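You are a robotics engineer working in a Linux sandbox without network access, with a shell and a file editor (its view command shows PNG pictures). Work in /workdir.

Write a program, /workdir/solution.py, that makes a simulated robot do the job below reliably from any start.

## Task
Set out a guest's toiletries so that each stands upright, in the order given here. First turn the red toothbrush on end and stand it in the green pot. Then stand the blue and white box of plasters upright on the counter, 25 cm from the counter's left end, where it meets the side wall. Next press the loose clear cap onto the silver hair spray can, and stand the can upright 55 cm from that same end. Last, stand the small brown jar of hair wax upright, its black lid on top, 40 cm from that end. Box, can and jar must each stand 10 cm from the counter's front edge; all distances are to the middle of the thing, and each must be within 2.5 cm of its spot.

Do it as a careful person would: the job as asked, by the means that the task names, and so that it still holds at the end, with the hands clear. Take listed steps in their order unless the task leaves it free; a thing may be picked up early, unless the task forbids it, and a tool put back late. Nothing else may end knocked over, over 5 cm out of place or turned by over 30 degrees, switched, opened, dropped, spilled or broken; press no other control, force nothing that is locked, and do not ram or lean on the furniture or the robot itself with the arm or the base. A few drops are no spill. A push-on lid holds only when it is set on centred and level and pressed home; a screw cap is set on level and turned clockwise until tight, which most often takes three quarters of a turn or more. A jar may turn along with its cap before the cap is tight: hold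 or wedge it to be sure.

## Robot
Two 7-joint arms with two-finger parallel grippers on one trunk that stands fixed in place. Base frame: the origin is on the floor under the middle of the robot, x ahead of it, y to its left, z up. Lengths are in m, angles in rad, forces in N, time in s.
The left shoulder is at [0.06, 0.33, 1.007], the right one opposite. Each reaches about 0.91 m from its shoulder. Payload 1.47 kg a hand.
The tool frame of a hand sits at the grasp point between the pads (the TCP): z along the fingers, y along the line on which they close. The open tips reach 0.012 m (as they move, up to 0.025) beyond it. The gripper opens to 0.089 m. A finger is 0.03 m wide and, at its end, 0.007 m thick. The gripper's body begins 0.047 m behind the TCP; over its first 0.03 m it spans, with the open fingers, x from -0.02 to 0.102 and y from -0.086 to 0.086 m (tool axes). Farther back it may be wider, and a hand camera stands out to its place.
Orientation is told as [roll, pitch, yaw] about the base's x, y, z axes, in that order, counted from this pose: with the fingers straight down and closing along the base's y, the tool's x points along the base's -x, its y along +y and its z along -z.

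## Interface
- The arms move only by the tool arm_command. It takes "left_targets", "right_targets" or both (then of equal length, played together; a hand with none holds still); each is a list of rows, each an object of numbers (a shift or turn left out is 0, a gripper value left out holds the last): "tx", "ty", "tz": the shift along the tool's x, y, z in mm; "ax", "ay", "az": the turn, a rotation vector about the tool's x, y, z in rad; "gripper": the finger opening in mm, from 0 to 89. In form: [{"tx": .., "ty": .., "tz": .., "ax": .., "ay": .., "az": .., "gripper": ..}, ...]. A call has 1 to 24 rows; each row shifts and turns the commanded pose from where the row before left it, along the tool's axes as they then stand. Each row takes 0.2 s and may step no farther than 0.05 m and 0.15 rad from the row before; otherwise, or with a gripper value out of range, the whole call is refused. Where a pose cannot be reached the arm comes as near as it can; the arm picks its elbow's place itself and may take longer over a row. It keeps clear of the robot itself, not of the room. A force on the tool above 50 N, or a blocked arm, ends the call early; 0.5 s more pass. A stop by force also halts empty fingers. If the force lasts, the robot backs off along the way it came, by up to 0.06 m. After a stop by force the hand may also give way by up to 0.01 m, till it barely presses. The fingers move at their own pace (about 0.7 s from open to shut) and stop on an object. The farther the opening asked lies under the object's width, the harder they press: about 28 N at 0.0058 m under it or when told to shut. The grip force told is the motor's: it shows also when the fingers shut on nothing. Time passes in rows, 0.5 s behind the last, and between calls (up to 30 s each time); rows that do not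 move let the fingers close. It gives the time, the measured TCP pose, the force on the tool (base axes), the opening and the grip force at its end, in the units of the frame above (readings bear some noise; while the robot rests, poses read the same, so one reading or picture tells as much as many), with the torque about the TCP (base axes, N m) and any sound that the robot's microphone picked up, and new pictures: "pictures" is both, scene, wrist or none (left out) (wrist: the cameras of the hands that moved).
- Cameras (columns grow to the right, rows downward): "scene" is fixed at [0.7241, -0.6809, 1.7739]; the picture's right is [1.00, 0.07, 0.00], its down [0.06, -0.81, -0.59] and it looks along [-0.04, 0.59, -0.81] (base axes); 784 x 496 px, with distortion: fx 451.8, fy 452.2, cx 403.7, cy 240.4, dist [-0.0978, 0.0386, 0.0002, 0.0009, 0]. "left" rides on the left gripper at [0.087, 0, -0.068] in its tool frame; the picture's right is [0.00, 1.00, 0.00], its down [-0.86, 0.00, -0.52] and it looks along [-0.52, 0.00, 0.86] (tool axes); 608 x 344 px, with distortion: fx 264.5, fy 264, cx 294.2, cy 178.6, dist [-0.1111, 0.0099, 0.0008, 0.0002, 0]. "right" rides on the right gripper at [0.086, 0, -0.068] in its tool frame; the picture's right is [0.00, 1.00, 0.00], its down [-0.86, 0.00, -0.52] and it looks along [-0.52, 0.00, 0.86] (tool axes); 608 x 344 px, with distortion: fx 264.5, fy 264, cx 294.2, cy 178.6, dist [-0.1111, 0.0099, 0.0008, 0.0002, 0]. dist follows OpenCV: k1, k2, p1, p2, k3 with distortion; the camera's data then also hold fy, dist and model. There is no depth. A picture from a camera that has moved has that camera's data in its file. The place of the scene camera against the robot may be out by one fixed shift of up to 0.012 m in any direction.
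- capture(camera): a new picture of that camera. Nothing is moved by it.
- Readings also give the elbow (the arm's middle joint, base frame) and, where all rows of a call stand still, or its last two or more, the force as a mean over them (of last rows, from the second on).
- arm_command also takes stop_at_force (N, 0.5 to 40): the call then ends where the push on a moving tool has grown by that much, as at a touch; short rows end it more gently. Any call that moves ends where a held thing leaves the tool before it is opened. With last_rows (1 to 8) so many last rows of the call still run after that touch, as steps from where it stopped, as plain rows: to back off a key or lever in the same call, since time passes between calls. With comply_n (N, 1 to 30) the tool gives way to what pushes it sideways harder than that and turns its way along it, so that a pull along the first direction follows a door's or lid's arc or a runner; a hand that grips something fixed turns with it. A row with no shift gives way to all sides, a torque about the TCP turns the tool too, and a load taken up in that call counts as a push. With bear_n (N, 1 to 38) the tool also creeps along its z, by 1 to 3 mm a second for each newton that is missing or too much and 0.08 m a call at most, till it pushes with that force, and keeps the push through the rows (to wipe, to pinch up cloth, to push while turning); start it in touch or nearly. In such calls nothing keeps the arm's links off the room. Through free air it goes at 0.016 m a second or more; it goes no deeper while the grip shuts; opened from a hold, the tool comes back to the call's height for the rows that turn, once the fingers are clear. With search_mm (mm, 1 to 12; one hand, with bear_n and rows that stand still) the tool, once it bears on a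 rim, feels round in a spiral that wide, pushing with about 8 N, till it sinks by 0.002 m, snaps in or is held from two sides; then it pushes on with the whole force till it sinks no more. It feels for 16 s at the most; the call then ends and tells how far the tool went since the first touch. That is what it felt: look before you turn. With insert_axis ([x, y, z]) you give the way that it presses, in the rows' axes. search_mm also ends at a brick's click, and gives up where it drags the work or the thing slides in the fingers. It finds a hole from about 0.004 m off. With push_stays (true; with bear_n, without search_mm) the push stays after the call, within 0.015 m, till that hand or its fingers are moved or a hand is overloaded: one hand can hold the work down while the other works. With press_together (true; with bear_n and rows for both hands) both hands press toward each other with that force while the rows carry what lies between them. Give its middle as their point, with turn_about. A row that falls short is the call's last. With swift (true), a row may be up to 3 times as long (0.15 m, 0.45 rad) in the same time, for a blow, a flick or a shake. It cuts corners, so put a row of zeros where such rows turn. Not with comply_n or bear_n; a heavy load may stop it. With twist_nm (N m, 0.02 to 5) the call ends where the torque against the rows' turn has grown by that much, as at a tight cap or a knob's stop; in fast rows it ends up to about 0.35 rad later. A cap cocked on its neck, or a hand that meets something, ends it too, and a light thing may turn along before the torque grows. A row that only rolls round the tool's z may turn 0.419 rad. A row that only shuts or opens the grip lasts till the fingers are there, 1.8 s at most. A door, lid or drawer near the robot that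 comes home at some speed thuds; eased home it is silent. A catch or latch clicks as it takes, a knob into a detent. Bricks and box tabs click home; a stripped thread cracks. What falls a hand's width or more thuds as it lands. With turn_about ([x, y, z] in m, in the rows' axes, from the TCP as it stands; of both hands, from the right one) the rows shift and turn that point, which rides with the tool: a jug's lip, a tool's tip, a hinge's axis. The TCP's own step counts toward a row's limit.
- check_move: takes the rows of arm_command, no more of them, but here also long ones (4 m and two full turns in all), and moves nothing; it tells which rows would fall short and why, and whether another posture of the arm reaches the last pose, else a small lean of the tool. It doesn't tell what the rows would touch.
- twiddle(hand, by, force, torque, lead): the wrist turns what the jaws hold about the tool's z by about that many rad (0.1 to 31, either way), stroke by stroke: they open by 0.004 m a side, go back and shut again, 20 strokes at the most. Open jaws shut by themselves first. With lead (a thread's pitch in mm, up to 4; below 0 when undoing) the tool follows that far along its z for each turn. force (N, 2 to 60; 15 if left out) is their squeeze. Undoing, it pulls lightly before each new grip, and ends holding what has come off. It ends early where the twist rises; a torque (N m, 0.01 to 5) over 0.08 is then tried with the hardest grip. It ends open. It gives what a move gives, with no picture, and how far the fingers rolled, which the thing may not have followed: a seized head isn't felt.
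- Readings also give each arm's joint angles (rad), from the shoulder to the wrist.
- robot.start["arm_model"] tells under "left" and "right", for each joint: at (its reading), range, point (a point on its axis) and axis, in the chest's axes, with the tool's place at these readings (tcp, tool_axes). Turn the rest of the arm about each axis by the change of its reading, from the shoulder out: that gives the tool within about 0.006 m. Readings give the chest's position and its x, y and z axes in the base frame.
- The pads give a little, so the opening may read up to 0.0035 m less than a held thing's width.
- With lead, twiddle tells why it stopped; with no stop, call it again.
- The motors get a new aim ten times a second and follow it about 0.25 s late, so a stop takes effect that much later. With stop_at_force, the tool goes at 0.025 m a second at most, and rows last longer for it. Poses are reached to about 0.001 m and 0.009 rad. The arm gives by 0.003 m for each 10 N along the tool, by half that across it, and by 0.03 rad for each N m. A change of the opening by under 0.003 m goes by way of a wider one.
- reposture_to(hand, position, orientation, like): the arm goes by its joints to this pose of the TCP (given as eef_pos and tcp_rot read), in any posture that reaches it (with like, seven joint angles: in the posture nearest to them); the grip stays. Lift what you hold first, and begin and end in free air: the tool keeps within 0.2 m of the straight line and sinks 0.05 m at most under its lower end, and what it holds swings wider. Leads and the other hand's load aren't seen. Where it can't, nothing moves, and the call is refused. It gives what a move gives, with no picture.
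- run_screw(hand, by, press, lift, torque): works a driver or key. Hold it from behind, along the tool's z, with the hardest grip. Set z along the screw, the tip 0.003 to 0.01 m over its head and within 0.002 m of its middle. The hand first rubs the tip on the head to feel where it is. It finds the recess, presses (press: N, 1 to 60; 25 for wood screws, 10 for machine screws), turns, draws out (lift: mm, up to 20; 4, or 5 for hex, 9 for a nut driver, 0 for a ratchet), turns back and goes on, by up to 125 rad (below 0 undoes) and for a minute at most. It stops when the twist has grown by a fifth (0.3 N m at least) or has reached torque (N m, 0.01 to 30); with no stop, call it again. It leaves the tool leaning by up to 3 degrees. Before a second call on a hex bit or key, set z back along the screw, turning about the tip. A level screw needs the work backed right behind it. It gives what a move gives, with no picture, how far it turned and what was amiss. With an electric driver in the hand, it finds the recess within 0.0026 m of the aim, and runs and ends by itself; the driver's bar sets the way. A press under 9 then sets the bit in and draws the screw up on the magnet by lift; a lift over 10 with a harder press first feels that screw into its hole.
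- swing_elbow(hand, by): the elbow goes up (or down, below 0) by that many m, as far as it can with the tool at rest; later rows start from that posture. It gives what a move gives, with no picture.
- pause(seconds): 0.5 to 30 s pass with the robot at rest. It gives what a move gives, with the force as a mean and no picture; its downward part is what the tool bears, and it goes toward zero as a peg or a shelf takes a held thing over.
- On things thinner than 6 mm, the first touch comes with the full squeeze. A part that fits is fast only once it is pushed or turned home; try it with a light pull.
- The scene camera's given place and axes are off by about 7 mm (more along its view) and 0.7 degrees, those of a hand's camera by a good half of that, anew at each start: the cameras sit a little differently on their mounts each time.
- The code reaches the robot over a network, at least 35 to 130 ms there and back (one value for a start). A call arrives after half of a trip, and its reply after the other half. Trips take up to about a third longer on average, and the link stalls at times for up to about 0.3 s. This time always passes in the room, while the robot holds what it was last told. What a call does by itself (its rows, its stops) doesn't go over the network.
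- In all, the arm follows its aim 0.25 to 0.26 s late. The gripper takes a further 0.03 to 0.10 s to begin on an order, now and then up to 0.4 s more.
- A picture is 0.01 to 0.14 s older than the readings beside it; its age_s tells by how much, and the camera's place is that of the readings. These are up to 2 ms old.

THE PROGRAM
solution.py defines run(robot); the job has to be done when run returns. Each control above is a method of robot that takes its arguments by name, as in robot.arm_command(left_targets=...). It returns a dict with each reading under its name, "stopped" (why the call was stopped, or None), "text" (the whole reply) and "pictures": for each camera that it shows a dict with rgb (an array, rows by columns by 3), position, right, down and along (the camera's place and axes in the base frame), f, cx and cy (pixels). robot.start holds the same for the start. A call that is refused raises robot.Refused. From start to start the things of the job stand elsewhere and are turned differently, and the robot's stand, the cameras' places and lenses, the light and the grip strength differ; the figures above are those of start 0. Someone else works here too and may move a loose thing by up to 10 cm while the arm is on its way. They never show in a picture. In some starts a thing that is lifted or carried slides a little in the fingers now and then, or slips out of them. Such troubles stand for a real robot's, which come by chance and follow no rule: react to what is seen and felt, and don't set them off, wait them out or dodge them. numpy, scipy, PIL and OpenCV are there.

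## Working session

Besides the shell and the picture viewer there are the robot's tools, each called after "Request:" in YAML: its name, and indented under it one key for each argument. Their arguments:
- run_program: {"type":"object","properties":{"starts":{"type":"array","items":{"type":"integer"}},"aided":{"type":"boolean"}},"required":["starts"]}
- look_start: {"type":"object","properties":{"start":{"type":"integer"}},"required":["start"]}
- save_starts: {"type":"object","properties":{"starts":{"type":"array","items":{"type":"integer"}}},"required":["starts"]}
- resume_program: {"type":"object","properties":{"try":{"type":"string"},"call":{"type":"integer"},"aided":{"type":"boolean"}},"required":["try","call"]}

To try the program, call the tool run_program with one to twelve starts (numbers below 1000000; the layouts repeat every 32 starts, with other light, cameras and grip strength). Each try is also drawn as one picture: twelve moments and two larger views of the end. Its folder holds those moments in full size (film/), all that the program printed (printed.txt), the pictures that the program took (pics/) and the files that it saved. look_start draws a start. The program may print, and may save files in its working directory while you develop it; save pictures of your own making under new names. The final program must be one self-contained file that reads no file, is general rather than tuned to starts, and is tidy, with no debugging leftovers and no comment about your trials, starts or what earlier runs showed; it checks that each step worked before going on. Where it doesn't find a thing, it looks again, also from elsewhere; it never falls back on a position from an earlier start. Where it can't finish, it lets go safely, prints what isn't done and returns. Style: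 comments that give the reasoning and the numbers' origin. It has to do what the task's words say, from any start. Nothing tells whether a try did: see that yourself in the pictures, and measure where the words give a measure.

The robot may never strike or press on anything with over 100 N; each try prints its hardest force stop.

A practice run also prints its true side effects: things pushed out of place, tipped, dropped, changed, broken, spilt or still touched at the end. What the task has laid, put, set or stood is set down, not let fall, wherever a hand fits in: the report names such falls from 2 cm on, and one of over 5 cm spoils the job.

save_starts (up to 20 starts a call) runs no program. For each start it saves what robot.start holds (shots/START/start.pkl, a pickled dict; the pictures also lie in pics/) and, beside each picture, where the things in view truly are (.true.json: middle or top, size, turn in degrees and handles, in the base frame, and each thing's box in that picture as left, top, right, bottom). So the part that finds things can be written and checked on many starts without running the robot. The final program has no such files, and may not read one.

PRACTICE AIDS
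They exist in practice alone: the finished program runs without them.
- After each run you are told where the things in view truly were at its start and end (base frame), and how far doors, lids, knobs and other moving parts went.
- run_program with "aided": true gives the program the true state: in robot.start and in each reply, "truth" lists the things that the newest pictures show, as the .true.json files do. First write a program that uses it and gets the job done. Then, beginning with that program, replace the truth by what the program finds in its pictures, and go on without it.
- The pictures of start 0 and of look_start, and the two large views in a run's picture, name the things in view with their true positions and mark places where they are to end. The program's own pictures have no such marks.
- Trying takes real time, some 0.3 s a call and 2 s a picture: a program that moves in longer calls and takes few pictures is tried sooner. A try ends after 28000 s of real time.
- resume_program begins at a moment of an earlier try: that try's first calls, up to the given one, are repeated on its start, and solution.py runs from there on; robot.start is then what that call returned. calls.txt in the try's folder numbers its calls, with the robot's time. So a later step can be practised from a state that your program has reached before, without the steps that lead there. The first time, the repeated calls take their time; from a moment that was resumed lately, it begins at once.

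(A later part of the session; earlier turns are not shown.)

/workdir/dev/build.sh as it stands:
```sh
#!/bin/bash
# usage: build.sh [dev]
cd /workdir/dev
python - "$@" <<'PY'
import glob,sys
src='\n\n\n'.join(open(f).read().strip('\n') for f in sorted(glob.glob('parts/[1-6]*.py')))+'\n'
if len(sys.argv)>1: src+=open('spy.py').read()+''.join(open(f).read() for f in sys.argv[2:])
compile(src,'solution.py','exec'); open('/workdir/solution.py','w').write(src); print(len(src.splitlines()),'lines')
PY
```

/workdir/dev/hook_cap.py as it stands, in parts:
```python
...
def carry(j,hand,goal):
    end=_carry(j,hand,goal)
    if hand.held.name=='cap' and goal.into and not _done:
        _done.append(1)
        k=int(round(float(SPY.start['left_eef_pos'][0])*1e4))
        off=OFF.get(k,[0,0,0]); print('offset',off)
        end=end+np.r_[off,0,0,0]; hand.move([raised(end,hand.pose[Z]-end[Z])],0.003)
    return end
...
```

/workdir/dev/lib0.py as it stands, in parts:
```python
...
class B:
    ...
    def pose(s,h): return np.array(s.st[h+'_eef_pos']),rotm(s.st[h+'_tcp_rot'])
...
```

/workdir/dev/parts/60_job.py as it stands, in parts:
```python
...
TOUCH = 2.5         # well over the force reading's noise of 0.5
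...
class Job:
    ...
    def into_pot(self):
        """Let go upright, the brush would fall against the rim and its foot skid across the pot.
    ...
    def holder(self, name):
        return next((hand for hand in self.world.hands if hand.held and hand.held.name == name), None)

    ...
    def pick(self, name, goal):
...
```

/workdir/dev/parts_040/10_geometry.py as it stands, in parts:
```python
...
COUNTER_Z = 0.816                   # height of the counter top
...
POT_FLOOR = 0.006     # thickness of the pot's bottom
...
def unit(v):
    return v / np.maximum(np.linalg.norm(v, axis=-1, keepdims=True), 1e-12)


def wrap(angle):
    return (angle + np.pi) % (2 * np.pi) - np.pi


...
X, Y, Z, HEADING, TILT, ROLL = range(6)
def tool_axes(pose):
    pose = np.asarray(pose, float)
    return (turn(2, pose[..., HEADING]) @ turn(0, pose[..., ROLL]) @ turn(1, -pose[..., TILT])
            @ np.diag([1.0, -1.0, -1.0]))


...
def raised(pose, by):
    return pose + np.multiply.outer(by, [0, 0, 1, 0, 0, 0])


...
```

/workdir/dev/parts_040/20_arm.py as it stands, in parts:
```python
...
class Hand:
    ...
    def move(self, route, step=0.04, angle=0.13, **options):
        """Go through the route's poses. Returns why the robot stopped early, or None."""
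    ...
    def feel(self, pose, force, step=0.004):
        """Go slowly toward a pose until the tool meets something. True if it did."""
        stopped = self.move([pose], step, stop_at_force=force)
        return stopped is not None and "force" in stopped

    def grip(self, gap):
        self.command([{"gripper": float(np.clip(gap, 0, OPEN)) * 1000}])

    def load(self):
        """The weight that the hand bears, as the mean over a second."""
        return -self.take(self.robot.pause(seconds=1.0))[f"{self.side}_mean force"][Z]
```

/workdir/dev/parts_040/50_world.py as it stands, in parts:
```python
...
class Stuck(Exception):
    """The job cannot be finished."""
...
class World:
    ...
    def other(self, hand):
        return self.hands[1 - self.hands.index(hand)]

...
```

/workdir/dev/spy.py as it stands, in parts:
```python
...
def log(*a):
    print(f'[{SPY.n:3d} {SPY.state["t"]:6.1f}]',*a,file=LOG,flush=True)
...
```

Request:
run_program:
  starts: [4,5,10]
  aided: true

```text
start 4: the program ran to its end; ended at 221 s after 126 calls; force stops 0; side effects: none; picture: runs/042_start4/film.png
truly, at the start (base frame, m): toothbrush middle [0.574, -0.319, 0.824], turned 39.0 degrees; toothbrush pot top [0.535, -0.159, 0.822], turned 32.0 degrees; box of plasters middle [0.411, 0.365, 0.868], turned -40.0 degrees; short counter top [0.765, 0.27, 0.816], turned -90.0 degrees; hair spray can middle [0.493, 0.071, 0.91], turned -133.0 degrees; hair wax tin middle [0.58, 0.18, 0.85], turned -90.0 degrees; spray button middle [0.493, 0.071, 1.013], slid to -0.0 (shut 0.0, open 0.003); toothbrush pot middle [0.535, -0.159, 0.866], turned 32.0 degrees; wax tin lid middle [0.58, 0.18, 0.88], turned -90.0 degrees; hair spray cap middle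 [0.58, 0.28, 0.846], turned -90.0 degrees
truly, at the end (base frame, m): toothbrush middle [0.54, -0.134, 0.916], turned 76.0 degrees; toothbrush pot top [0.535, -0.159, 0.822], turned 32.0 degrees; box of plasters middle [0.481, 0.334, 0.868], turned -90.0 degrees; short counter top [0.765, 0.27, 0.816], turned -90.0 degrees; hair spray can middle [0.481, 0.029, 0.91], turned -133.0 degrees; hair wax tin middle [0.479, 0.178, 0.85], turned -90.0 degrees; spray button middle [0.481, 0.029, 1.013], slid to -0.0 (shut 0.0, open 0.003); hair spray cap middle [0.481, 0.029, 0.997], turned 20.0 degrees; wax tin lid middle [0.479, 0.178, 0.88], turned -90.0 degrees; nail brush middle [0.73, 0.18, 0.833], turned -5.0 degrees; sponge middle [0.73, 0.07, 0.832]
truly, parts that move: spray button slides from 0 (shut) to 3 (open) mm: -0 at the start, -0 to -0 on the way, -0 at the end; soap pump slides from 0 (shut) to 15 (open) mm: -0 at the start, -0 to -0 on the way, -0 at the end; drain stopper slides from 0 (shut) to 11 (open) mm: -0 at the start, -0 to -0 on the way, -0 at the end; top towel drawer slides from 0 (shut) to 400 (open) mm: 0 at the start, 0 to 0 on the way, 0 at the end; second towel drawer slides from 0 (shut) to 400 (open) mm: 0 at the start, 0 to 0 on the way, 0 at the end
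offset [0, 0, -0.018]
Done: the toothbrush stands in the pot, and box, capped can and jar stand on their spots.

start 5: the program ran to its end; ended at 239 s after 130 calls; force stops 0; side effects: none; picture: runs/042_start5/film.png
truly, at the start (base frame, m): toothbrush middle [0.473, -0.275, 0.824], turned 163.0 degrees; box of plasters middle [0.528, 0.422, 0.868], turned -40.0 degrees; short counter top [0.765, 0.27, 0.816], turned -90.0 degrees; hair spray can middle [0.426, 0.073, 0.91], turned -43.0 degrees; hair wax tin middle [0.58, 0.18, 0.85], turned -90.0 degrees; spray button middle [0.426, 0.073, 1.013], slid to -0.0 (shut 0.0, open 0.003); toothbrush pot middle [0.44, -0.084, 0.866], turned -156.0 degrees; wax tin lid middle [0.58, 0.18, 0.88], turned -90.0 degrees
truly, at the end (base frame, m): toothbrush middle [0.437, -0.066, 0.905], turned 106.0 degrees; box of plasters middle [0.482, 0.336, 0.868], turned -90.0 degrees; short counter top [0.765, 0.27, 0.816], turned -90.0 degrees; hair spray can middle [0.482, 0.032, 0.91], turned -43.0 degrees; hair wax tin middle [0.482, 0.182, 0.85], turned -105.0 degrees; spray button middle [0.482, 0.032, 1.013], slid to -0.0 (shut 0.0, open 0.003); hair spray cap middle [0.482, 0.032, 0.997], turned -150.0 degrees; wax tin lid middle [0.482, 0.182, 0.88], turned -105.0 degrees; toothbrush pot middle [0.44, -0.084, 0.866], turned -156.0 degrees; nail brush middle [0.73, 0.18, 0.833], turned -5.0 degrees; sponge middle [0.73, 0.07, 0.832]
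truly, parts that move: spray button slides from 0 (shut) to 3 (open) mm: -0 at the start, -0 to -0 on the way, -0 at the end; left cupboard door turns from 0 (shut) to 95 (open) degrees: 0 at the start, 0 to 0 on the way, 0 at the end; top towel drawer slides from 0 (shut) to 400 (open) mm: 0 at the start, 0 to 0 on the way, 0 at the end; second towel drawer slides from 0 (shut) to 400 (open) mm: 0 at the start, 0 to 0 on the way, 0 at the end
offset [0.004, 0, 0]
Done: the toothbrush stands in the pot, and box, capped can and jar stand on their spots.

start 10: the program ran to its end; ended at 248 s after 129 calls; force stops 0; side effects: none; picture: runs/042_start10/film.png
truly, at the start (base frame, m): toothbrush middle [0.421, -0.072, 0.824], turned 91.0 degrees; toothbrush pot top [0.556, -0.305, 0.822], turned -171.0 degrees; box of plasters middle [0.454, 0.41, 0.868], turned -40.0 degrees; short counter top [0.765, 0.27, 0.816], turned -90.0 degrees; hair spray can middle [0.621, -0.022, 0.91], turned 98.0 degrees; hair wax tin middle [0.58, 0.18, 0.85], turned -90.0 degrees; wax tin lid middle [0.58, 0.18, 0.88], turned -90.0 degrees; spray button middle [0.621, -0.022, 1.013], slid to -0.0 (shut 0.0, open 0.003); hair spray cap middle [0.58, 0.28, 0.846], turned -90.0 degrees
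truly, at the end (base frame, m): toothbrush middle [0.557, -0.279, 0.915], turned 90.0 degrees; toothbrush pot top [0.556, -0.305, 0.822], turned -171.0 degrees; box of plasters middle [0.48, 0.333, 0.868], turned -89.0 degrees; short counter top [0.765, 0.27, 0.816], turned -90.0 degrees; hair spray can middle [0.478, 0.032, 0.91], turned 159.0 degrees; hair wax tin middle [0.481, 0.18, 0.85], turned -90.0 degrees; spray button middle [0.478, 0.032, 1.013], slid to -0.0 (shut 0.0, open 0.003); hair spray cap middle [0.478, 0.032, 0.997], turned -179.0 degrees; wax tin lid middle [0.481, 0.18, 0.88], turned -90.0 degrees; nail brush middle [0.73, 0.18, 0.833], turned -5.0 degrees; toothbrush pot middle [0.556, -0.305, 0.866], turned -171.0 degrees; sponge middle [0.73, 0.07, 0.832]
truly, parts that move: spray button slides from 0 (shut) to 3 (open) mm: -0 at the start, -0 to -0 on the way, -0 at the end; top towel drawer slides from 0 (shut) to 400 (open) mm: 0 at the start, 0 to 0 on the way, 0 at the end; left cupboard door turns from 0 (shut) to 95 (open) degrees: 0 at the start, 0 to 0 on the way, 0 at the end; second towel drawer slides from 0 (shut) to 400 (open) mm: 0 at the start, 0 to 0 on the way, 0 at the end; soap pump slides from 0 (shut) to 15 (open) mm: -0 at the start, -0 to -0 on the way, -0 at the end
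offset [0, -0.006, 0]
Done: the toothbrush stands in the pot, and box, capped can and jar stand on their spots.
```

```bash
cd /workdir/runs; grep -v -E 'fit n=|view ' 042_start5/log.txt | cut -c1-230 | sed -n 4,22p; grep END 042_start5/log.txt | grep brush | cut -c1-200; grep -h 'END brush' 0[34]*/log.txt | sed -E 's/.*tilt ([0-9A-Za-z]*).*/\1/' | sort -n | uniq -c | tr '\n' ';'; grep -E 'feel 3 |feel 16|load' 042*/log.txt | cut -c1-150
```

```text
[  8   17.4]    counter [382.4, 582.0] -0.002 0.27 true [380.0, 580.0]
[  9   29.7] plan_pick right brush [0.44, -0.27, 0.84, -0.3, 0.0, 0.0] 0.9s
[ 18   41.5]    feel 4 False short of aim [-0.6, -0.2, -1.0] F [0.8, -0.2, -0.1] gap 0.0236
[ 21   44.2]    feel 2 True short of aim [0.0, 0.1, 7.1] F [-0.4, -0.1, 0.1] gap 0.0157
[ 23   46.0]   holding brush 0.0102 err [2.4, -0.7, -1.0] tilt 0 yaw 163.0
[ 27   56.0]    feel 6 False short of aim [0.4, 0.7, 0.2] F [0.2, -0.2, -0.4] gap 0.0102
[ 32   66.4]     inhand brush shift [-2.0, 0.0, 0.0] turn 0.000 | old err [-0.6, 1.2, -3.0] tilt 80 yaw 106.0 | new err [-0.7, 1.6, -1.0] tilt 80 yaw 106.0
[ 33   67.7]   carried to [0.44, -0.07, 0.95, -1.31, -1.4, 0.0] 0.0102 1.6s brush err [-0.7, 1.6, -1.0] tilt 80 yaw 106.0
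[ 35   75.6]    feel 2.5 True short of aim [0.4, -1.9, 28.6] F [-0.7, 0.8, 0.3] gap 0.0102
[ 37   76.9]   let go brush [435.5, -64.3, 915.4] up [-0.04, 0.16, 0.99] x [-0.25, 0.95, -0.17] err [-1.5, 1.7, 10.4] tilt 57 yaw 106.0
[ 42   94.0]       inpot s=0.74 brush [438.3, -65.3, 904.3] up [-0.14, 0.48, 0.87] x [0.0, 0.88, -0.48] err [1.3, 0.7, -0.7] tilt 57 yaw 106.0
[ 43   99.7] plan_pick left box [0.53, 0.42, 0.91, 8.71, 0.0, 0.0] 1.9s
[ 52  113.0]    feel 4 False short of aim [-0.7, 0.3, -0.9] F [-0.2, 0.5, -0.5] gap 0.0558
[ 55  115.5]   holding box 0.0257 err [2.5, -2.4, -0.5] tilt 0 yaw -40.0
[ 58  122.0]    feel 6 False short of aim [0.1, -0.4, 0.1] F [1.0, -0.1, -1.0] gap 0.0252
[ 60  122.0]   carried to [0.48, 0.33, 0.91, 7.85, 0.01, 0.0] 0.0252 1.2s box err [-0.1, -3.3, 0.6] tilt 0 yaw -90.0
[ 61  124.6]    feel 2.5 True short of aim [0.3, 0.6, 30.1] F [-0.1, -0.2, 0.6] gap 0.0252
[ 62  125.6]   let go box [482.1, 332.6, 868.6] up [-0.0, -0.0, 1.0] x [0.0, -1.0, -0.0] err [0.1, -3.4, 0.6] tilt 0 yaw -90.0
[ 65  127.4] plan_pick left cap [0.58, 0.28, 0.86, 5.24, 0.0, 0.0] 1.7s
[130  238.7] END brush [439.0, -66.0, 903.3] up [-0.16, 0.49, 0.86] x [0.0, 0.87, -0.5] err [2.0, -0.0, -1.7] tilt 57 yaw 106.0
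      1 57;      2 74;      6 75;     11 76;      5 77;      7 78;      3 79;      6 80;      1 81;042_start10/log.txt:[ 88  181.4]    feel 3 True short of aim [0.2, 0.7, 27.1] F [0.6, 0.9, 0.3] gap 0.0518
042_start10/log.txt:[ 89  186.3]    feel 16 False short of aim [1.1, 0.9, 11.6] F [-0.9, 1.3, 13.6] gap 0.0518
042_start10/log.txt:[ 91  190.3]    load 1.93
042_start4/log.txt:[ 83  148.6]    feel 3 True short of aim [-0.2, -0.2, 43.9] F [0.6, 0.6, 0.6] gap 0.0511
042_start4/log.txt:[ 84  151.5]    feel 16 True short of aim [0.6, -1.0, 19.8] F [0.4, -0.4, 0.2] gap 0.0507
042_start4/log.txt:[ 86  154.4]    load 1.9
042_start5/log.txt:[ 87  165.9]    feel 3 True short of aim [0.6, 0.6, 27.1] F [-0.6, -0.4, 1.2] gap 0.0513
042_start5/log.txt:[ 88  169.1]    feel 16 True short of aim [0.7, 0.1, 20.2] F [-0.2, -0.3, -1.4] gap 0.0513
042_start5/log.txt:[ 90  172.5]    load 1.88
```

View /workdir/runs/042_start5/film.png

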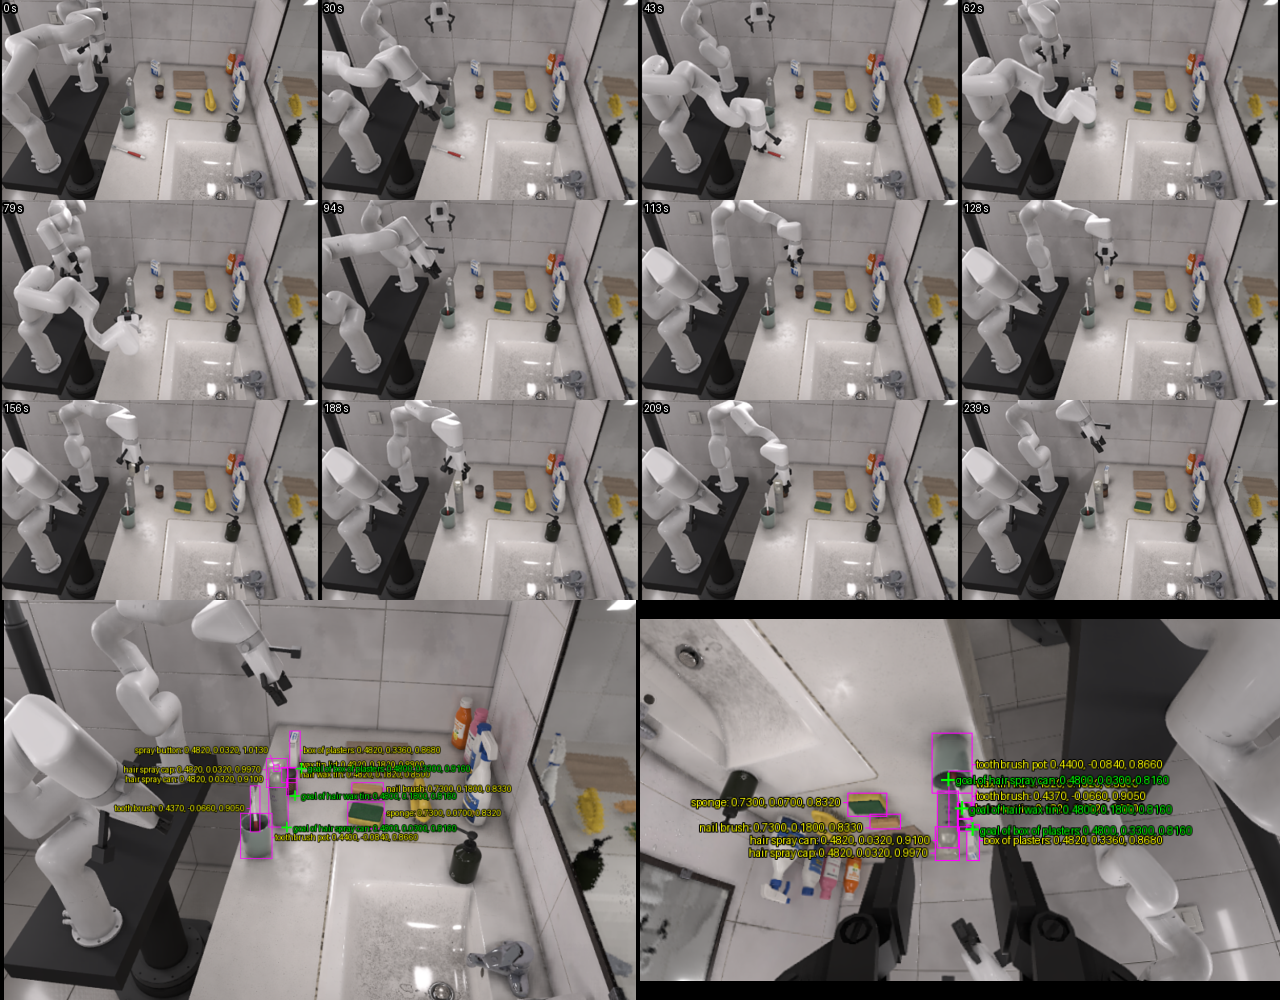

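```bash
cd /workdir/dev; ./build.sh; cp /workdir/solution.py final_v2.py; awk 'length>120' /workdir/solution.py | wc -l; grep -n -i -E 'truth|debug|open\(|pickle|start [0-9]|todo|spy|OFF=' /workdir/solution.py; diff final_v1.py final_v2.py | grep -c '^[<>]'
```

```text
1922 lines
0
13
```

Request:
run_program:
  starts: [2048,2049,2053,2054,2055,2057,2060,2063,2069,2072,2076,2079]
  aided: false

```text
start 2048: the program ran to its end; ended at 280 s after 139 calls; force stops 0; side effects: none; picture: runs/043_start2048/film.png
truly, at the start (base frame, m): toothbrush middle [0.555, -0.188, 0.824], turned -165.0 degrees; toothbrush pot top [0.521, -0.435, 0.822], turned 84.0 degrees; box of plasters middle [0.568, 0.338, 0.868], turned -40.0 degrees; short counter top [0.815, 0.17, 0.816], turned -90.0 degrees; hair spray can middle [0.645, -0.111, 0.91], turned -167.0 degrees; hair wax tin middle [0.63, 0.08, 0.85], turned -90.0 degrees; spray button middle [0.645, -0.111, 1.013], slid to -0.0 (shut 0.0, open 0.003)
truly, at the end (base frame, m): toothbrush middle [0.537, -0.455, 0.916], turned -55.0 degrees; toothbrush pot top [0.521, -0.435, 0.822], turned 84.0 degrees; box of plasters middle [0.532, 0.232, 0.868], turned -90.0 degrees; short counter top [0.815, 0.17, 0.816], turned -90.0 degrees; hair spray can middle [0.53, -0.067, 0.91], turned -166.0 degrees; hair wax tin middle [0.529, 0.083, 0.85], turned -90.0 degrees; spray button middle [0.53, -0.067, 1.013], slid to -0.0 (shut 0.0, open 0.003); hair spray cap middle [0.53, -0.067, 0.997], turned -75.0 degrees; wax tin lid middle [0.529, 0.083, 0.88], turned -90.0 degrees; toothbrush pot middle [0.521, -0.435, 0.866], turned 84.0 degrees; nail brush middle [0.78, 0.08, 0.833], turned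 -5.0 degrees; sponge middle [0.78, -0.03, 0.832]
truly, parts that move: spray button slides from 0 (shut) to 3 (open) mm: -0 at the start, -0 to -0 on the way, -0 at the end; left cupboard door turns from 0 (shut) to 95 (open) degrees: 0 at the start, 0 to 0 on the way, 0 at the end; top towel drawer slides from 0 (shut) to 400 (open) mm: 0 at the start, 0 to 0 on the way, 0 at the end; second towel drawer slides from 0 (shut) to 400 (open) mm: 0 at the start, 0 to 0 on the way, 0 at the end; soap pump slides from 0 (shut) to 15 (open) mm: -0 at the start, -0 to -0 on the way, -0 at the end
Starting anew, as the brush has moved.
Done: the toothbrush stands in the pot, and box, capped can and jar stand on their spots.

start 2049: the program ran to its end; ended at 240 s after 127 calls; force stops 0; side effects: none; picture: runs/043_start2049/film.png
truly, at the start (base frame, m): toothbrush middle [0.47, -0.477, 0.824], turned 96.0 degrees; toothbrush pot top [0.525, -0.303, 0.822], turned 18.0 degrees; box of plasters middle [0.409, 0.427, 0.868], turned -40.0 degrees; short counter top [0.765, 0.17, 0.816], turned -90.0 degrees; hair spray can middle [0.552, -0.012, 0.91], turned -64.0 degrees; hair wax tin middle [0.58, 0.08, 0.85], turned -90.0 degrees; spray button middle [0.552, -0.012, 1.013], slid to -0.0 (shut 0.0, open 0.003); toothbrush pot middle [0.525, -0.303, 0.866], turned 18.0 degrees; wax tin lid middle [0.58, 0.08, 0.88], turned -90.0 degrees; hair spray cap middle [0.58, 0.18, 0.846], turned -90.0 degrees
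truly, at the end (base frame, m): toothbrush middle [0.531, -0.287, 0.905], turned 66.0 degrees; toothbrush pot top [0.525, -0.303, 0.822], turned 18.0 degrees; box of plasters middle [0.483, 0.234, 0.868], turned -120.0 degrees; short counter top [0.765, 0.17, 0.816], turned -90.0 degrees; hair spray can middle [0.48, -0.068, 0.91], turned -64.0 degrees; hair wax tin middle [0.481, 0.083, 0.85], turned -90.0 degrees; spray button middle [0.48, -0.068, 1.013], slid to -0.0 (shut 0.0, open 0.003); hair spray cap middle [0.48, -0.068, 0.997], turned 165.0 degrees; wax tin lid middle [0.481, 0.083, 0.88], turned -90.0 degrees; toothbrush pot middle [0.525, -0.303, 0.866], turned 18.0 degrees; nail brush middle [0.73, 0.08, 0.833], turned -5.0 degrees; sponge middle [0.73, -0.03, 0.832]
truly, parts that move: spray button slides from 0 (shut) to 3 (open) mm: -0 at the start, -0 to -0 on the way, -0 at the end; left cupboard door turns from 0 (shut) to 95 (open) degrees: 0 at the start, 0 to 0 on the way, 0 at the end; top towel drawer slides from 0 (shut) to 400 (open) mm: 0 at the start, 0 to 0 on the way, 0 at the end; second towel drawer slides from 0 (shut) to 400 (open) mm: 0 at the start, 0 to 0 on the way, 0 at the end
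Done: the toothbrush stands in the pot, and box, capped can and jar stand on their spots.

start 2053: the program ran to its end; ended at 250 s after 141 calls; force stops 0; side effects: none; picture: runs/043_start2053/film.png
truly, at the start (base frame, m): toothbrush middle [0.473, -0.275, 0.824], turned 163.0 degrees; toothbrush pot top [0.44, -0.084, 0.822], turned -156.0 degrees; box of plasters middle [0.528, 0.422, 0.868], turned -40.0 degrees; short counter top [0.765, 0.27, 0.816], turned -90.0 degrees; hair spray can middle [0.426, 0.073, 0.91], turned -43.0 degrees; hair wax tin middle [0.58, 0.18, 0.85], turned -90.0 degrees; spray button middle [0.426, 0.073, 1.013], slid to -0.0 (shut 0.0, open 0.003); toothbrush pot middle [0.44, -0.084, 0.866], turned -156.0 degrees; wax tin lid middle [0.58, 0.18, 0.88], turned -90.0 degrees; hair spray cap middle [0.58, 0.28, 0.846], turned -90.0 degrees
truly, at the end (base frame, m): toothbrush middle [0.44, -0.059, 0.915], turned 91.0 degrees; toothbrush pot top [0.44, -0.084, 0.822], turned -156.0 degrees; box of plasters middle [0.482, 0.334, 0.868], turned -90.0 degrees; short counter top [0.765, 0.27, 0.816], turned -90.0 degrees; hair spray can middle [0.481, 0.032, 0.91], turned -43.0 degrees; hair wax tin middle [0.482, 0.18, 0.85], turned -90.0 degrees; spray button middle [0.481, 0.031, 1.013], slid to -0.0 (shut 0.0, open 0.003); hair spray cap middle [0.481, 0.031, 0.997], turned 15.0 degrees; wax tin lid middle [0.482, 0.18, 0.88], turned -90.0 degrees; toothbrush pot middle [0.44, -0.084, 0.866], turned -156.0 degrees; nail brush middle [0.73, 0.18, 0.833], turned -5.0 degrees; sponge middle [0.73, 0.07, 0.832]
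truly, parts that move: spray button slides from 0 (shut) to 3 (open) mm: -0 at the start, -0 to -0 on the way, -0 at the end; left cupboard door turns from 0 (shut) to 95 (open) degrees: 0 at the start, 0 to 0 on the way, 0 at the end; top towel drawer slides from 0 (shut) to 400 (open) mm: 0 at the start, 0 to 0 on the way, 0 at the end; second towel drawer slides from 0 (shut) to 400 (open) mm: 0 at the start, 0 to 0 on the way, 0 at the end
Starting anew, as the brush has moved.
Done: the toothbrush stands in the pot, and box, capped can and jar stand on their spots.

start 2054: the program ran to its end; ended at 239 s after 135 calls; force stops 0; side effects: none; picture: runs/043_start2054/film.png
truly, at the start (base frame, m): toothbrush middle [0.386, -0.061, 0.824], turned 63.0 degrees; toothbrush pot top [0.525, -0.042, 0.822], turned 68.0 degrees; box of plasters middle [0.475, 0.381, 0.868], turned -40.0 degrees; short counter top [0.715, 0.27, 0.816], turned -90.0 degrees; hair spray can middle [0.537, 0.052, 0.91], turned 179.0 degrees; hair wax tin middle [0.53, 0.18, 0.85], turned -90.0 degrees; spray button middle [0.537, 0.052, 1.013], slid to -0.0 (shut 0.0, open 0.003); wax tin lid middle [0.53, 0.18, 0.88], turned -90.0 degrees; hair spray cap middle [0.53, 0.28, 0.846], turned -90.0 degrees; toothbrush pot middle [0.525, -0.042, 0.866], turned 68.0 degrees
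truly, at the end (base frame, m): toothbrush middle [0.524, -0.016, 0.916], turned 96.0 degrees; toothbrush pot top [0.525, -0.042, 0.822], turned 68.0 degrees; box of plasters middle [0.434, 0.335, 0.868], turned -90.0 degrees; short counter top [0.715, 0.27, 0.816], turned -90.0 degrees; hair spray can middle [0.432, 0.031, 0.91], turned -166.0 degrees; hair wax tin middle [0.433, 0.182, 0.85], turned -120.0 degrees; spray button middle [0.432, 0.031, 1.013], slid to -0.0 (shut 0.0, open 0.003); hair spray cap middle [0.432, 0.031, 0.997], turned -135.0 degrees; wax tin lid middle [0.433, 0.182, 0.88], turned -120.0 degrees; toothbrush pot middle [0.525, -0.042, 0.866], turned 68.0 degrees; nail brush middle [0.68, 0.18, 0.833], turned -5.0 degrees; sponge middle [0.68, 0.07, 0.832]
truly, parts that move: spray button slides from 0 (shut) to 3 (open) mm: -0 at the start, -0 to -0 on the way, -0 at the end; top towel drawer slides from 0 (shut) to 400 (open) mm: 0 at the start, 0 to 0 on the way, 0 at the end; left cupboard door turns from 0 (shut) to 95 (open) degrees: 0 at the start, 0 to 0 on the way, 0 at the end; soap pump slides from 0 (shut) to 15 (open) mm: -0 at the start, -0 to -0 on the way, -0 at the end; second towel drawer slides from 0 (shut) to 400 (open) mm: 0 at the start, 0 to 0 on the way, 0 at the end
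Starting anew, as the brush has moved.
Done: the toothbrush stands in the pot, and box, capped can and jar stand on their spots.

start 2055: the program ran to its end; ended at 233 s after 127 calls; force stops 0; side effects: none; picture: runs/043_start2055/film.png
truly, at the start (base frame, m): toothbrush middle [0.518, -0.35, 0.824], turned -113.0 degrees; toothbrush pot top [0.647, -0.33, 0.822], turned -77.0 degrees; box of plasters middle [0.568, 0.36, 0.868], turned -40.0 degrees; short counter top [0.815, 0.17, 0.816], turned -90.0 degrees; hair spray can middle [0.464, -0.047, 0.91], turned 118.0 degrees; hair wax tin middle [0.63, 0.08, 0.85], turned -90.0 degrees; spray button middle [0.464, -0.047, 1.013], slid to -0.0 (shut 0.0, open 0.003); wax tin lid middle [0.63, 0.08, 0.88], turned -90.0 degrees
truly, at the end (base frame, m): toothbrush middle [0.67, -0.342, 0.915], turned -23.0 degrees; toothbrush pot top [0.647, -0.33, 0.822], turned -77.0 degrees; box of plasters middle [0.53, 0.228, 0.868], turned -90.0 degrees; short counter top [0.815, 0.17, 0.816], turned -90.0 degrees; hair spray can middle [0.527, -0.067, 0.91], turned 118.0 degrees; hair wax tin middle [0.531, 0.081, 0.85], turned -90.0 degrees; spray button middle [0.527, -0.067, 1.013], slid to -0.0 (shut 0.0, open 0.003); hair spray cap middle [0.527, -0.067, 0.997], turned -178.0 degrees; wax tin lid middle [0.531, 0.081, 0.88], turned -90.0 degrees; nail brush middle [0.78, 0.08, 0.833], turned -5.0 degrees; sponge middle [0.78, -0.03, 0.832]
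truly, parts that move: spray button slides from 0 (shut) to 3 (open) mm: -0 at the start, -0 to -0 on the way, -0 at the end; left cupboard door turns from 0 (shut) to 95 (open) degrees: 0 at the start, 0 to 0 on the way, 0 at the end; soap pump slides from 0 (shut) to 15 (open) mm: -0 at the start, -0 to -0 on the way, -0 at the end; drain stopper slides from 0 (shut) to 11 (open) mm: -0 at the start, -0 to -0 on the way, -0 at the end; top towel drawer slides from 0 (shut) to 400 (open) mm: 0 at the start, 0 to 0 on the way, 0 at the end; second towel drawer slides from 0 (shut) to 400 (open) mm: 0 at the start, 0 to 0 on the way, 0 at the end
Done: the toothbrush stands in the pot, and box, capped can and jar stand on their spots.

start 2057: the program ran to its end; ended at 252 s after 127 calls; force stops 0; side effects: none; picture: runs/043_start2057/film.png
truly, at the start (base frame, m): toothbrush middle [0.498, -0.327, 0.824], turned -74.0 degrees; toothbrush pot top [0.613, -0.361, 0.822], turned -141.0 degrees; box of plasters middle [0.482, 0.391, 0.868], turned -40.0 degrees; short counter top [0.815, 0.17, 0.816], turned -90.0 degrees; hair spray can middle [0.606, -0.11, 0.91], turned -179.0 degrees; hair wax tin middle [0.63, 0.08, 0.85], turned -90.0 degrees; spray button middle [0.606, -0.11, 1.013], slid to -0.0 (shut 0.0, open 0.003); wax tin lid middle [0.63, 0.08, 0.88], turned -90.0 degrees
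truly, at the end (base frame, m): toothbrush middle [0.626, -0.383, 0.916], turned -55.0 degrees; toothbrush pot top [0.613, -0.361, 0.822], turned -141.0 degrees; box of plasters middle [0.532, 0.231, 0.868], turned -135.0 degrees; short counter top [0.815, 0.17, 0.816], turned -90.0 degrees; hair spray can middle [0.532, -0.069, 0.91], turned -149.0 degrees; hair wax tin middle [0.532, 0.081, 0.85], turned -60.0 degrees; spray button middle [0.532, -0.069, 1.013], slid to -0.0 (shut 0.0, open 0.003); hair spray cap middle [0.532, -0.069, 0.997], turned -150.0 degrees; wax tin lid middle [0.532, 0.081, 0.88], turned -60.0 degrees; nail brush middle [0.78, 0.08, 0.833], turned -5.0 degrees; sponge middle [0.78, -0.03, 0.832]; toothbrush pot middle [0.613, -0.361, 0.866], turned -141.0 degrees
truly, parts that move: spray button slides from 0 (shut) to 3 (open) mm: -0 at the start, -0 to -0 on the way, -0 at the end; left cupboard door turns from 0 (shut) to 95 (open) degrees: 0 at the start, 0 to 0 on the way, 0 at the end; soap pump slides from 0 (shut) to 15 (open) mm: -0 at the start, -0 to -0 on the way, -0 at the end; top towel drawer slides from 0 (shut) to 400 (open) mm: 0 at the start, 0 to 0 on the way, 0 at the end; second towel drawer slides from 0 (shut) to 400 (open) mm: 0 at the start, 0 to 0 on the way, 0 at the end
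Done: the toothbrush stands in the pot, and box, capped can and jar stand on their spots.

start 2060: the program ran to its end; ended at 242 s after 134 calls; force stops 0; side effects: none; picture: runs/043_start2060/film.png
truly, at the start (base frame, m): toothbrush middle [0.498, -0.113, 0.824], turned 94.0 degrees; toothbrush pot top [0.636, -0.237, 0.822], turned -62.0 degrees; box of plasters middle [0.651, 0.391, 0.868], turned -40.0 degrees; short counter top [0.815, 0.27, 0.816], turned -90.0 degrees; hair spray can middle [0.54, 0.025, 0.91], turned 93.0 degrees; hair wax tin middle [0.63, 0.18, 0.85], turned -90.0 degrees; spray button middle [0.54, 0.025, 1.013], slid to -0.0 (shut 0.0, open 0.003); wax tin lid middle [0.63, 0.18, 0.88], turned -90.0 degrees; hair spray cap middle [0.63, 0.28, 0.846], turned -90.0 degrees
truly, at the end (base frame, m): toothbrush middle [0.659, -0.225, 0.916], turned 33.0 degrees; toothbrush pot top [0.636, -0.237, 0.822], turned -62.0 degrees; box of plasters middle [0.532, 0.327, 0.868], turned -90.0 degrees; short counter top [0.815, 0.27, 0.816], turned -90.0 degrees; hair spray can middle [0.532, 0.025, 0.91], turned 138.0 degrees; hair wax tin middle [0.533, 0.174, 0.85], turned -73.0 degrees; spray button middle [0.532, 0.025, 1.013], slid to -0.0 (shut 0.0, open 0.003); hair spray cap middle [0.532, 0.025, 0.997], turned -135.0 degrees; wax tin lid middle [0.533, 0.174, 0.88], turned -73.0 degrees; nail brush middle [0.78, 0.18, 0.833], turned -5.0 degrees; sponge middle [0.78, 0.07, 0.832]
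truly, parts that move: spray button slides from 0 (shut) to 3 (open) mm: -0 at the start, -0 to -0 on the way, -0 at the end; left cupboard door turns from 0 (shut) to 95 (open) degrees: 0 at the start, 0 to 0 on the way, 0 at the end; soap pump slides from 0 (shut) to 15 (open) mm: -0 at the start, -0 to -0 on the way, -0 at the end; drain stopper slides from 0 (shut) to 11 (open) mm: -0 at the start, -0 to -0 on the way, -0 at the end; top towel drawer slides from 0 (shut) to 400 (open) mm: 0 at the start, 0 to 0 on the way, 0 at the end; second towel drawer slides from 0 (shut) to 400 (open) mm: 0 at the start, 0 to 0 on the way, 0 at the end
Starting anew, as the brush has moved.
Done: the toothbrush stands in the pot, and box, capped can and jar stand on their spots.

start 2063: the program ran to its end; ended at 233 s after 127 calls; force stops 0; side effects: none; picture: runs/043_start2063/film.png
truly, at the start (base frame, m): toothbrush middle [0.552, -0.143, 0.824], turned -152.0 degrees; toothbrush pot top [0.516, -0.31, 0.822], turned -89.0 degrees; box of plasters middle [0.45, 0.177, 0.868], turned -40.0 degrees; short counter top [0.765, 0.22, 0.816], turned -90.0 degrees; hair spray can middle [0.497, 0.071, 0.91], turned -19.0 degrees; hair wax tin middle [0.58, 0.13, 0.85], turned -90.0 degrees; spray button middle [0.497, 0.071, 1.013], slid to -0.0 (shut 0.0, open 0.003); wax tin lid middle [0.58, 0.13, 0.88], turned -90.0 degrees; toothbrush pot middle [0.516, -0.31, 0.866], turned -89.0 degrees; hair spray cap middle [0.58, 0.23, 0.846], turned -90.0 degrees
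truly, at the end (base frame, m): toothbrush middle [0.529, -0.288, 0.916], turned 59.0 degrees; toothbrush pot top [0.516, -0.31, 0.822], turned -89.0 degrees; box of plasters middle [0.482, 0.284, 0.868], turned -90.0 degrees; short counter top [0.765, 0.22, 0.816], turned -90.0 degrees; hair spray can middle [0.481, -0.022, 0.91], turned 70.0 degrees; hair wax tin middle [0.481, 0.13, 0.85], turned -90.0 degrees; spray button middle [0.481, -0.022, 1.013], slid to -0.0 (shut 0.0, open 0.003); hair spray cap middle [0.481, -0.022, 0.997], turned -88.0 degrees; wax tin lid middle [0.481, 0.13, 0.88], turned -90.0 degrees; toothbrush pot middle [0.516, -0.31, 0.866], turned -89.0 degrees; nail brush middle [0.73, 0.13, 0.833], turned -5.0 degrees; sponge middle [0.73, 0.02, 0.832]
truly, parts that move: spray button slides from 0 (shut) to 3 (open) mm: -0 at the start, -0 to -0 on the way, -0 at the end; left cupboard door turns from 0 (shut) to 95 (open) degrees: 0 at the start, 0 to 0 on the way, 0 at the end; top towel drawer slides from 0 (shut) to 400 (open) mm: 0 at the start, 0 to 0 on the way, 0 at the end; second towel drawer slides from 0 (shut) to 400 (open) mm: 0 at the start, 0 to 0 on the way, 0 at the end
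Done: the toothbrush stands in the pot, and box, capped can and jar stand on their spots.

start 2069: the program ran to its end; ended at 250 s after 130 calls; force stops 0; side effects: none; picture: runs/043_start2069/film.png
truly, at the start (base frame, m): toothbrush middle [0.442, -0.184, 0.824], turned -65.0 degrees; toothbrush pot top [0.568, -0.051, 0.822], turned 175.0 degrees; box of plasters middle [0.504, 0.253, 0.868], turned -40.0 degrees; short counter top [0.765, 0.27, 0.816], turned -90.0 degrees; hair spray can middle [0.51, 0.033, 0.91], turned -167.0 degrees; hair wax tin middle [0.58, 0.18, 0.85], turned -90.0 degrees; spray button middle [0.51, 0.033, 1.013], slid to -0.0 (shut 0.0, open 0.003); toothbrush pot middle [0.568, -0.051, 0.866], turned 175.0 degrees; wax tin lid middle [0.58, 0.18, 0.88], turned -90.0 degrees; hair spray cap middle [0.58, 0.28, 0.846], turned -90.0 degrees
truly, at the end (base frame, m): toothbrush middle [0.564, -0.025, 0.916], turned 103.0 degrees; toothbrush pot top [0.568, -0.051, 0.822], turned 175.0 degrees; box of plasters middle [0.478, 0.336, 0.868], turned -90.0 degrees; short counter top [0.765, 0.27, 0.816], turned -90.0 degrees; hair spray can middle [0.48, 0.032, 0.91], turned -166.0 degrees; hair wax tin middle [0.479, 0.182, 0.85], turned -90.0 degrees; spray button middle [0.48, 0.032, 1.013], slid to -0.0 (shut 0.0, open 0.003); hair spray cap middle [0.48, 0.032, 0.997], turned -45.0 degrees; wax tin lid middle [0.479, 0.182, 0.88], turned -90.0 degrees; toothbrush pot middle [0.568, -0.051, 0.866], turned 175.0 degrees; nail brush middle [0.73, 0.18, 0.833], turned -5.0 degrees; sponge middle [0.73, 0.07, 0.832]
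truly, parts that move: spray button slides from 0 (shut) to 3 (open) mm: -0 at the start, -0 to -0 on the way, -0 at the end; left cupboard door turns from 0 (shut) to 95 (open) degrees: 0 at the start, 0 to 0 on the way, 0 at the end; soap pump slides from 0 (shut) to 15 (open) mm: -0 at the start, -0 to -0 on the way, -0 at the end; top towel drawer slides from 0 (shut) to 400 (open) mm: 0 at the start, 0 to 0 on the way, 0 at the end; second towel drawer slides from 0 (shut) to 400 (open) mm: 0 at the start, 0 to 0 on the way, 0 at the end
Done: the toothbrush stands in the pot, and box, capped can and jar stand on their spots.

start 2072: the program ran to its end; ended at 241 s after 129 calls; force stops 0; side effects: none; picture: runs/043_start2072/film.png
truly, at the start (base frame, m): toothbrush middle [0.422, -0.329, 0.824], turned -86.0 degrees; toothbrush pot top [0.585, -0.424, 0.822], turned 99.0 degrees; box of plasters middle [0.692, 0.487, 0.868], turned -40.0 degrees; short counter top [0.765, 0.22, 0.816], turned -90.0 degrees; hair spray can middle [0.508, -0.02, 0.91], turned -130.0 degrees; hair wax tin middle [0.58, 0.13, 0.85], turned -90.0 degrees; spray button middle [0.508, -0.02, 1.013], slid to -0.0 (shut 0.0, open 0.003); wax tin lid middle [0.58, 0.13, 0.88], turned -90.0 degrees; hair spray cap middle [0.58, 0.23, 0.846], turned -90.0 degrees
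truly, at the end (base frame, m): toothbrush middle [0.599, -0.446, 0.915], turned -56.0 degrees; toothbrush pot top [0.585, -0.424, 0.822], turned 99.0 degrees; box of plasters middle [0.481, 0.281, 0.868], turned -90.0 degrees; short counter top [0.765, 0.22, 0.816], turned -90.0 degrees; hair spray can middle [0.482, -0.017, 0.91], turned -130.0 degrees; hair wax tin middle [0.48, 0.131, 0.85], turned -90.0 degrees; spray button middle [0.482, -0.017, 1.013], slid to -0.0 (shut 0.0, open 0.003); hair spray cap middle [0.482, -0.017, 0.997], turned -179.0 degrees; wax tin lid middle [0.48, 0.131, 0.88], turned -90.0 degrees; nail brush middle [0.73, 0.13, 0.833], turned -5.0 degrees; toothbrush pot middle [0.585, -0.424, 0.866], turned 99.0 degrees; sponge middle [0.73, 0.02, 0.832]
truly, parts that move: spray button slides from 0 (shut) to 3 (open) mm: -0 at the start, -0 to -0 on the way, -0 at the end; left cupboard door turns from 0 (shut) to 95 (open) degrees: 0 at the start, 0 to 0 on the way, 0 at the end; soap pump slides from 0 (shut) to 15 (open) mm: -0 at the start, -0 to -0 on the way, -0 at the end; drain stopper slides from 0 (shut) to 11 (open) mm: -0 at the start, -0 to -0 on the way, -0 at the end; shower gel bottle flip lid turns from 0 (shut) to 150 (open) degrees: -0 at the start, -0 to -0 on the way, -0 at the end; conditioner bottle flip lid turns from 0 (shut) to 150 (open) degrees: -0 at the start, -0 to -0 on the way, -0 at the end; cream cleaner flip lid turns from 0 (shut) to 150 (open) degrees: -0 at the start, -0 to -0 on the way, -0 at the end; top towel drawer slides from 0 (shut) to 400 (open) mm: 0 at the start, 0 to 0 on the way, 0 at the end
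Done: the toothbrush stands in the pot, and box, capped can and jar stand on their spots.

start 2076: the program ran to its end; ended at 228 s after 125 calls; force stops 0; side effects: none; picture: runs/043_start2076/film.png
truly, at the start (base frame, m): toothbrush middle [0.53, -0.158, 0.824], turned 3.0 degrees; toothbrush pot top [0.665, -0.321, 0.823], turned 174.0 degrees; box of plasters middle [0.525, 0.144, 0.868], turned -40.0 degrees; short counter top [0.815, 0.17, 0.816], turned -90.0 degrees; hair spray can middle [0.5, -0.088, 0.91], turned 143.0 degrees; hair wax tin middle [0.63, 0.08, 0.85], turned -90.0 degrees; spray button middle [0.5, -0.088, 1.013], slid to -0.0 (shut 0.0, open 0.003); wax tin lid middle [0.63, 0.08, 0.88], turned -90.0 degrees; hair spray cap middle [0.63, 0.18, 0.846], turned -90.0 degrees
truly, at the end (base frame, m): toothbrush middle [0.685, -0.335, 0.916], turned -29.0 degrees; toothbrush pot top [0.665, -0.321, 0.823], turned 174.0 degrees; box of plasters middle [0.531, 0.236, 0.868], turned -45.0 degrees; short counter top [0.815, 0.17, 0.816], turned -90.0 degrees; hair spray can middle [0.53, -0.067, 0.91], turned 143.0 degrees; hair wax tin middle [0.533, 0.082, 0.85], turned -60.0 degrees; spray button middle [0.53, -0.067, 1.013], slid to -0.0 (shut 0.0, open 0.003); hair spray cap middle [0.53, -0.067, 0.997], turned -150.0 degrees; wax tin lid middle [0.533, 0.082, 0.88], turned -60.0 degrees; nail brush middle [0.78, 0.08, 0.833], turned -5.0 degrees; sponge middle [0.78, -0.03, 0.832]
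truly, parts that move: spray button slides from 0 (shut) to 3 (open) mm: -0 at the start, -0 to -0 on the way, -0 at the end; top towel drawer slides from 0 (shut) to 400 (open) mm: 0 at the start, 0 to 0 on the way, 0 at the end; left cupboard door turns from 0 (shut) to 95 (open) degrees: 0 at the start, 0 to 0 on the way, 0 at the end; soap pump slides from 0 (shut) to 15 (open) mm: -0 at the start, -0 to -0 on the way, -0 at the end; drain stopper slides from 0 (shut) to 11 (open) mm: -0 at the start, -0 to -0 on the way, -0 at the end; second towel drawer slides from 0 (shut) to 400 (open) mm: 0 at the start, 0 to 0 on the way, 0 at the end
Done: the toothbrush stands in the pot, and box, capped can and jar stand on their spots.

start 2079: the program ran to its end; ended at 226 s after 126 calls; force stops 0; side effects: none; picture: runs/043_start2079/film.png
truly, at the start (base frame, m): toothbrush middle [0.401, -0.127, 0.824], turned 95.0 degrees; toothbrush pot top [0.541, -0.156, 0.822], turned -124.0 degrees; box of plasters middle [0.582, 0.486, 0.868], turned -40.0 degrees; short counter top [0.765, 0.27, 0.816], turned -90.0 degrees; hair spray can middle [0.535, 0.011, 0.91], turned -137.0 degrees; hair wax tin middle [0.58, 0.18, 0.85], turned -90.0 degrees; spray button middle [0.535, 0.011, 1.013], slid to -0.0 (shut 0.0, open 0.003); wax tin lid middle [0.58, 0.18, 0.88], turned -90.0 degrees; hair spray cap middle [0.58, 0.28, 0.846], turned -90.0 degrees; toothbrush pot middle [0.541, -0.156, 0.866], turned -124.0 degrees
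truly, at the end (base frame, m): toothbrush middle [0.539, -0.131, 0.916], turned 94.0 degrees; toothbrush pot top [0.541, -0.156, 0.822], turned -124.0 degrees; box of plasters middle [0.479, 0.333, 0.868], turned -90.0 degrees; short counter top [0.765, 0.27, 0.816], turned -90.0 degrees; hair spray can middle [0.477, 0.03, 0.91], turned -137.0 degrees; hair wax tin middle [0.479, 0.18, 0.85], turned -90.0 degrees; spray button middle [0.477, 0.03, 1.013], slid to -0.0 (shut 0.0, open 0.003); hair spray cap middle [0.477, 0.03, 0.997], turned -180.0 degrees; wax tin lid middle [0.479, 0.18, 0.88], turned -90.0 degrees; nail brush middle [0.73, 0.18, 0.833], turned -5.0 degrees; sponge middle [0.73, 0.07, 0.832]
truly, parts that move: spray button slides from 0 (shut) to 3 (open) mm: -0 at the start, -0 to -0 on the way, -0 at the end; left cupboard door turns from 0 (shut) to 95 (open) degrees: 0 at the start, 0 to 0 on the way, 0 at the end; soap pump slides from 0 (shut) to 15 (open) mm: -0 at the start, -0 to -0 on the way, -0 at the end; top towel drawer slides from 0 (shut) to 400 (open) mm: 0 at the start, 0 to 0 on the way, 0 at the end; second towel drawer slides from 0 (shut) to 400 (open) mm: 0 at the start, 0 to 0 on the way, 0 at the end
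Done: the toothbrush stands in the pot, and box, capped can and jar stand on their spots.
```

```bash
cd /workdir/dev; cat > hook_rel.py <<'E'

def true_brush(j,hand):
    for h in (hand,j.world.other(hand)):
        j.world.robot.capture(camera=h.side)
        if 'toothbrush' in SPY.log[-1]['fresh']: break
    t=SPY.T['toothbrush']; e,y=np.radians([t['tilt'],t['yaw']])
    return np.array(t['centre']),np.array([np.cos(e)*np.cos(y),np.cos(e)*np.sin(y),np.sin(e)]),t
def pot_brush(j):
    goal=j.into_pot(); hand=j.holder('brush') or j.pick('brush',goal); end=j.carry(hand,goal)
    pot=np.array(SPY.T['toothbrush pot']['centre'][:2]); held=hand.held; width=hand.width
    up=tool_axes(end)@held.up; out=unit(up[:2]); base=np.arctan2(held.up[0],-held.up[2]); sign=np.sign(wrap(end[TILT]-base))
    inner=abs(end[TILT])<np.pi/2
    def pose_for(centre,up,held):
        p=end.copy(); p[HEADING]+=wrap(np.arctan2(up[1],up[0])-np.arctan2(out[1],out[0])); p[TILT]=wrap(base+sign*np.arccos(up[2]))
        p[:3]=centre-tool_axes(p)@held.centre; return p
    res=[]; first=True
    for lean,off in CONFIGS:
        u=np.r_[out*np.sin(lean),np.cos(lean)]
        p=pose_for(np.r_[pot+out*off*1e-3,COUNTER_Z+POT_FLOOR+.095*u[2]],u,held)
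        if first: hand.move([raised(p,hand.pose[Z]-p[Z])],.005,.03); first=False
        hand.move([raised(p,.012)],.005,.04); hand.feel(raised(p,-.03),TOUCH)
        c0,u0,t0=true_brush(j,hand)
        hand.grip(width+.025); hand.load()
        c,u1,t=true_brush(j,hand); pot1=np.array(SPY.T['toothbrush pot']['centre'][:2])
        res.append(f"{lean}/{off}: {90-t0['tilt']}deg@{1e3*(c0[:2]-pot)@out:.0f}->{90-t['tilt']}@{1e3*(c[:2]-pot1)@out:.0f} dyaw {np.degrees(wrap(np.radians(t['yaw']-t0['yaw']))):.0f}"); pot=pot1
        dy=abs(wrap(np.arctan2(u1[1],u1[0])-np.arctan2(out[1],out[0])))
        if dy>.6 or (t['tilt']<68 and not inner): break
        held=replace(held,centre=np.array([0,0,.017])-.044*held.up)
        hand.move([pose_for(c,u1,held)],.005,.05); hand.grip(0)
        if hand.gap<.004: break
        hand.move([raised(hand.pose,.008)],.004)
    log('RESULT inner',inner,' | '.join(res)); hand.held=None; raise Stuck('test over')
CONFIGS=[(.17,23),(.11,23),(.17,20),(.11,20),(.17,26),(.11,26),(.17,17),(.11,17),(.17,14),(.11,14),(.17,28),(.11,28)]
Job.pot_brush=pot_brush
E
./build.sh dev hook_rel.py
```

```text
2052 lines
```

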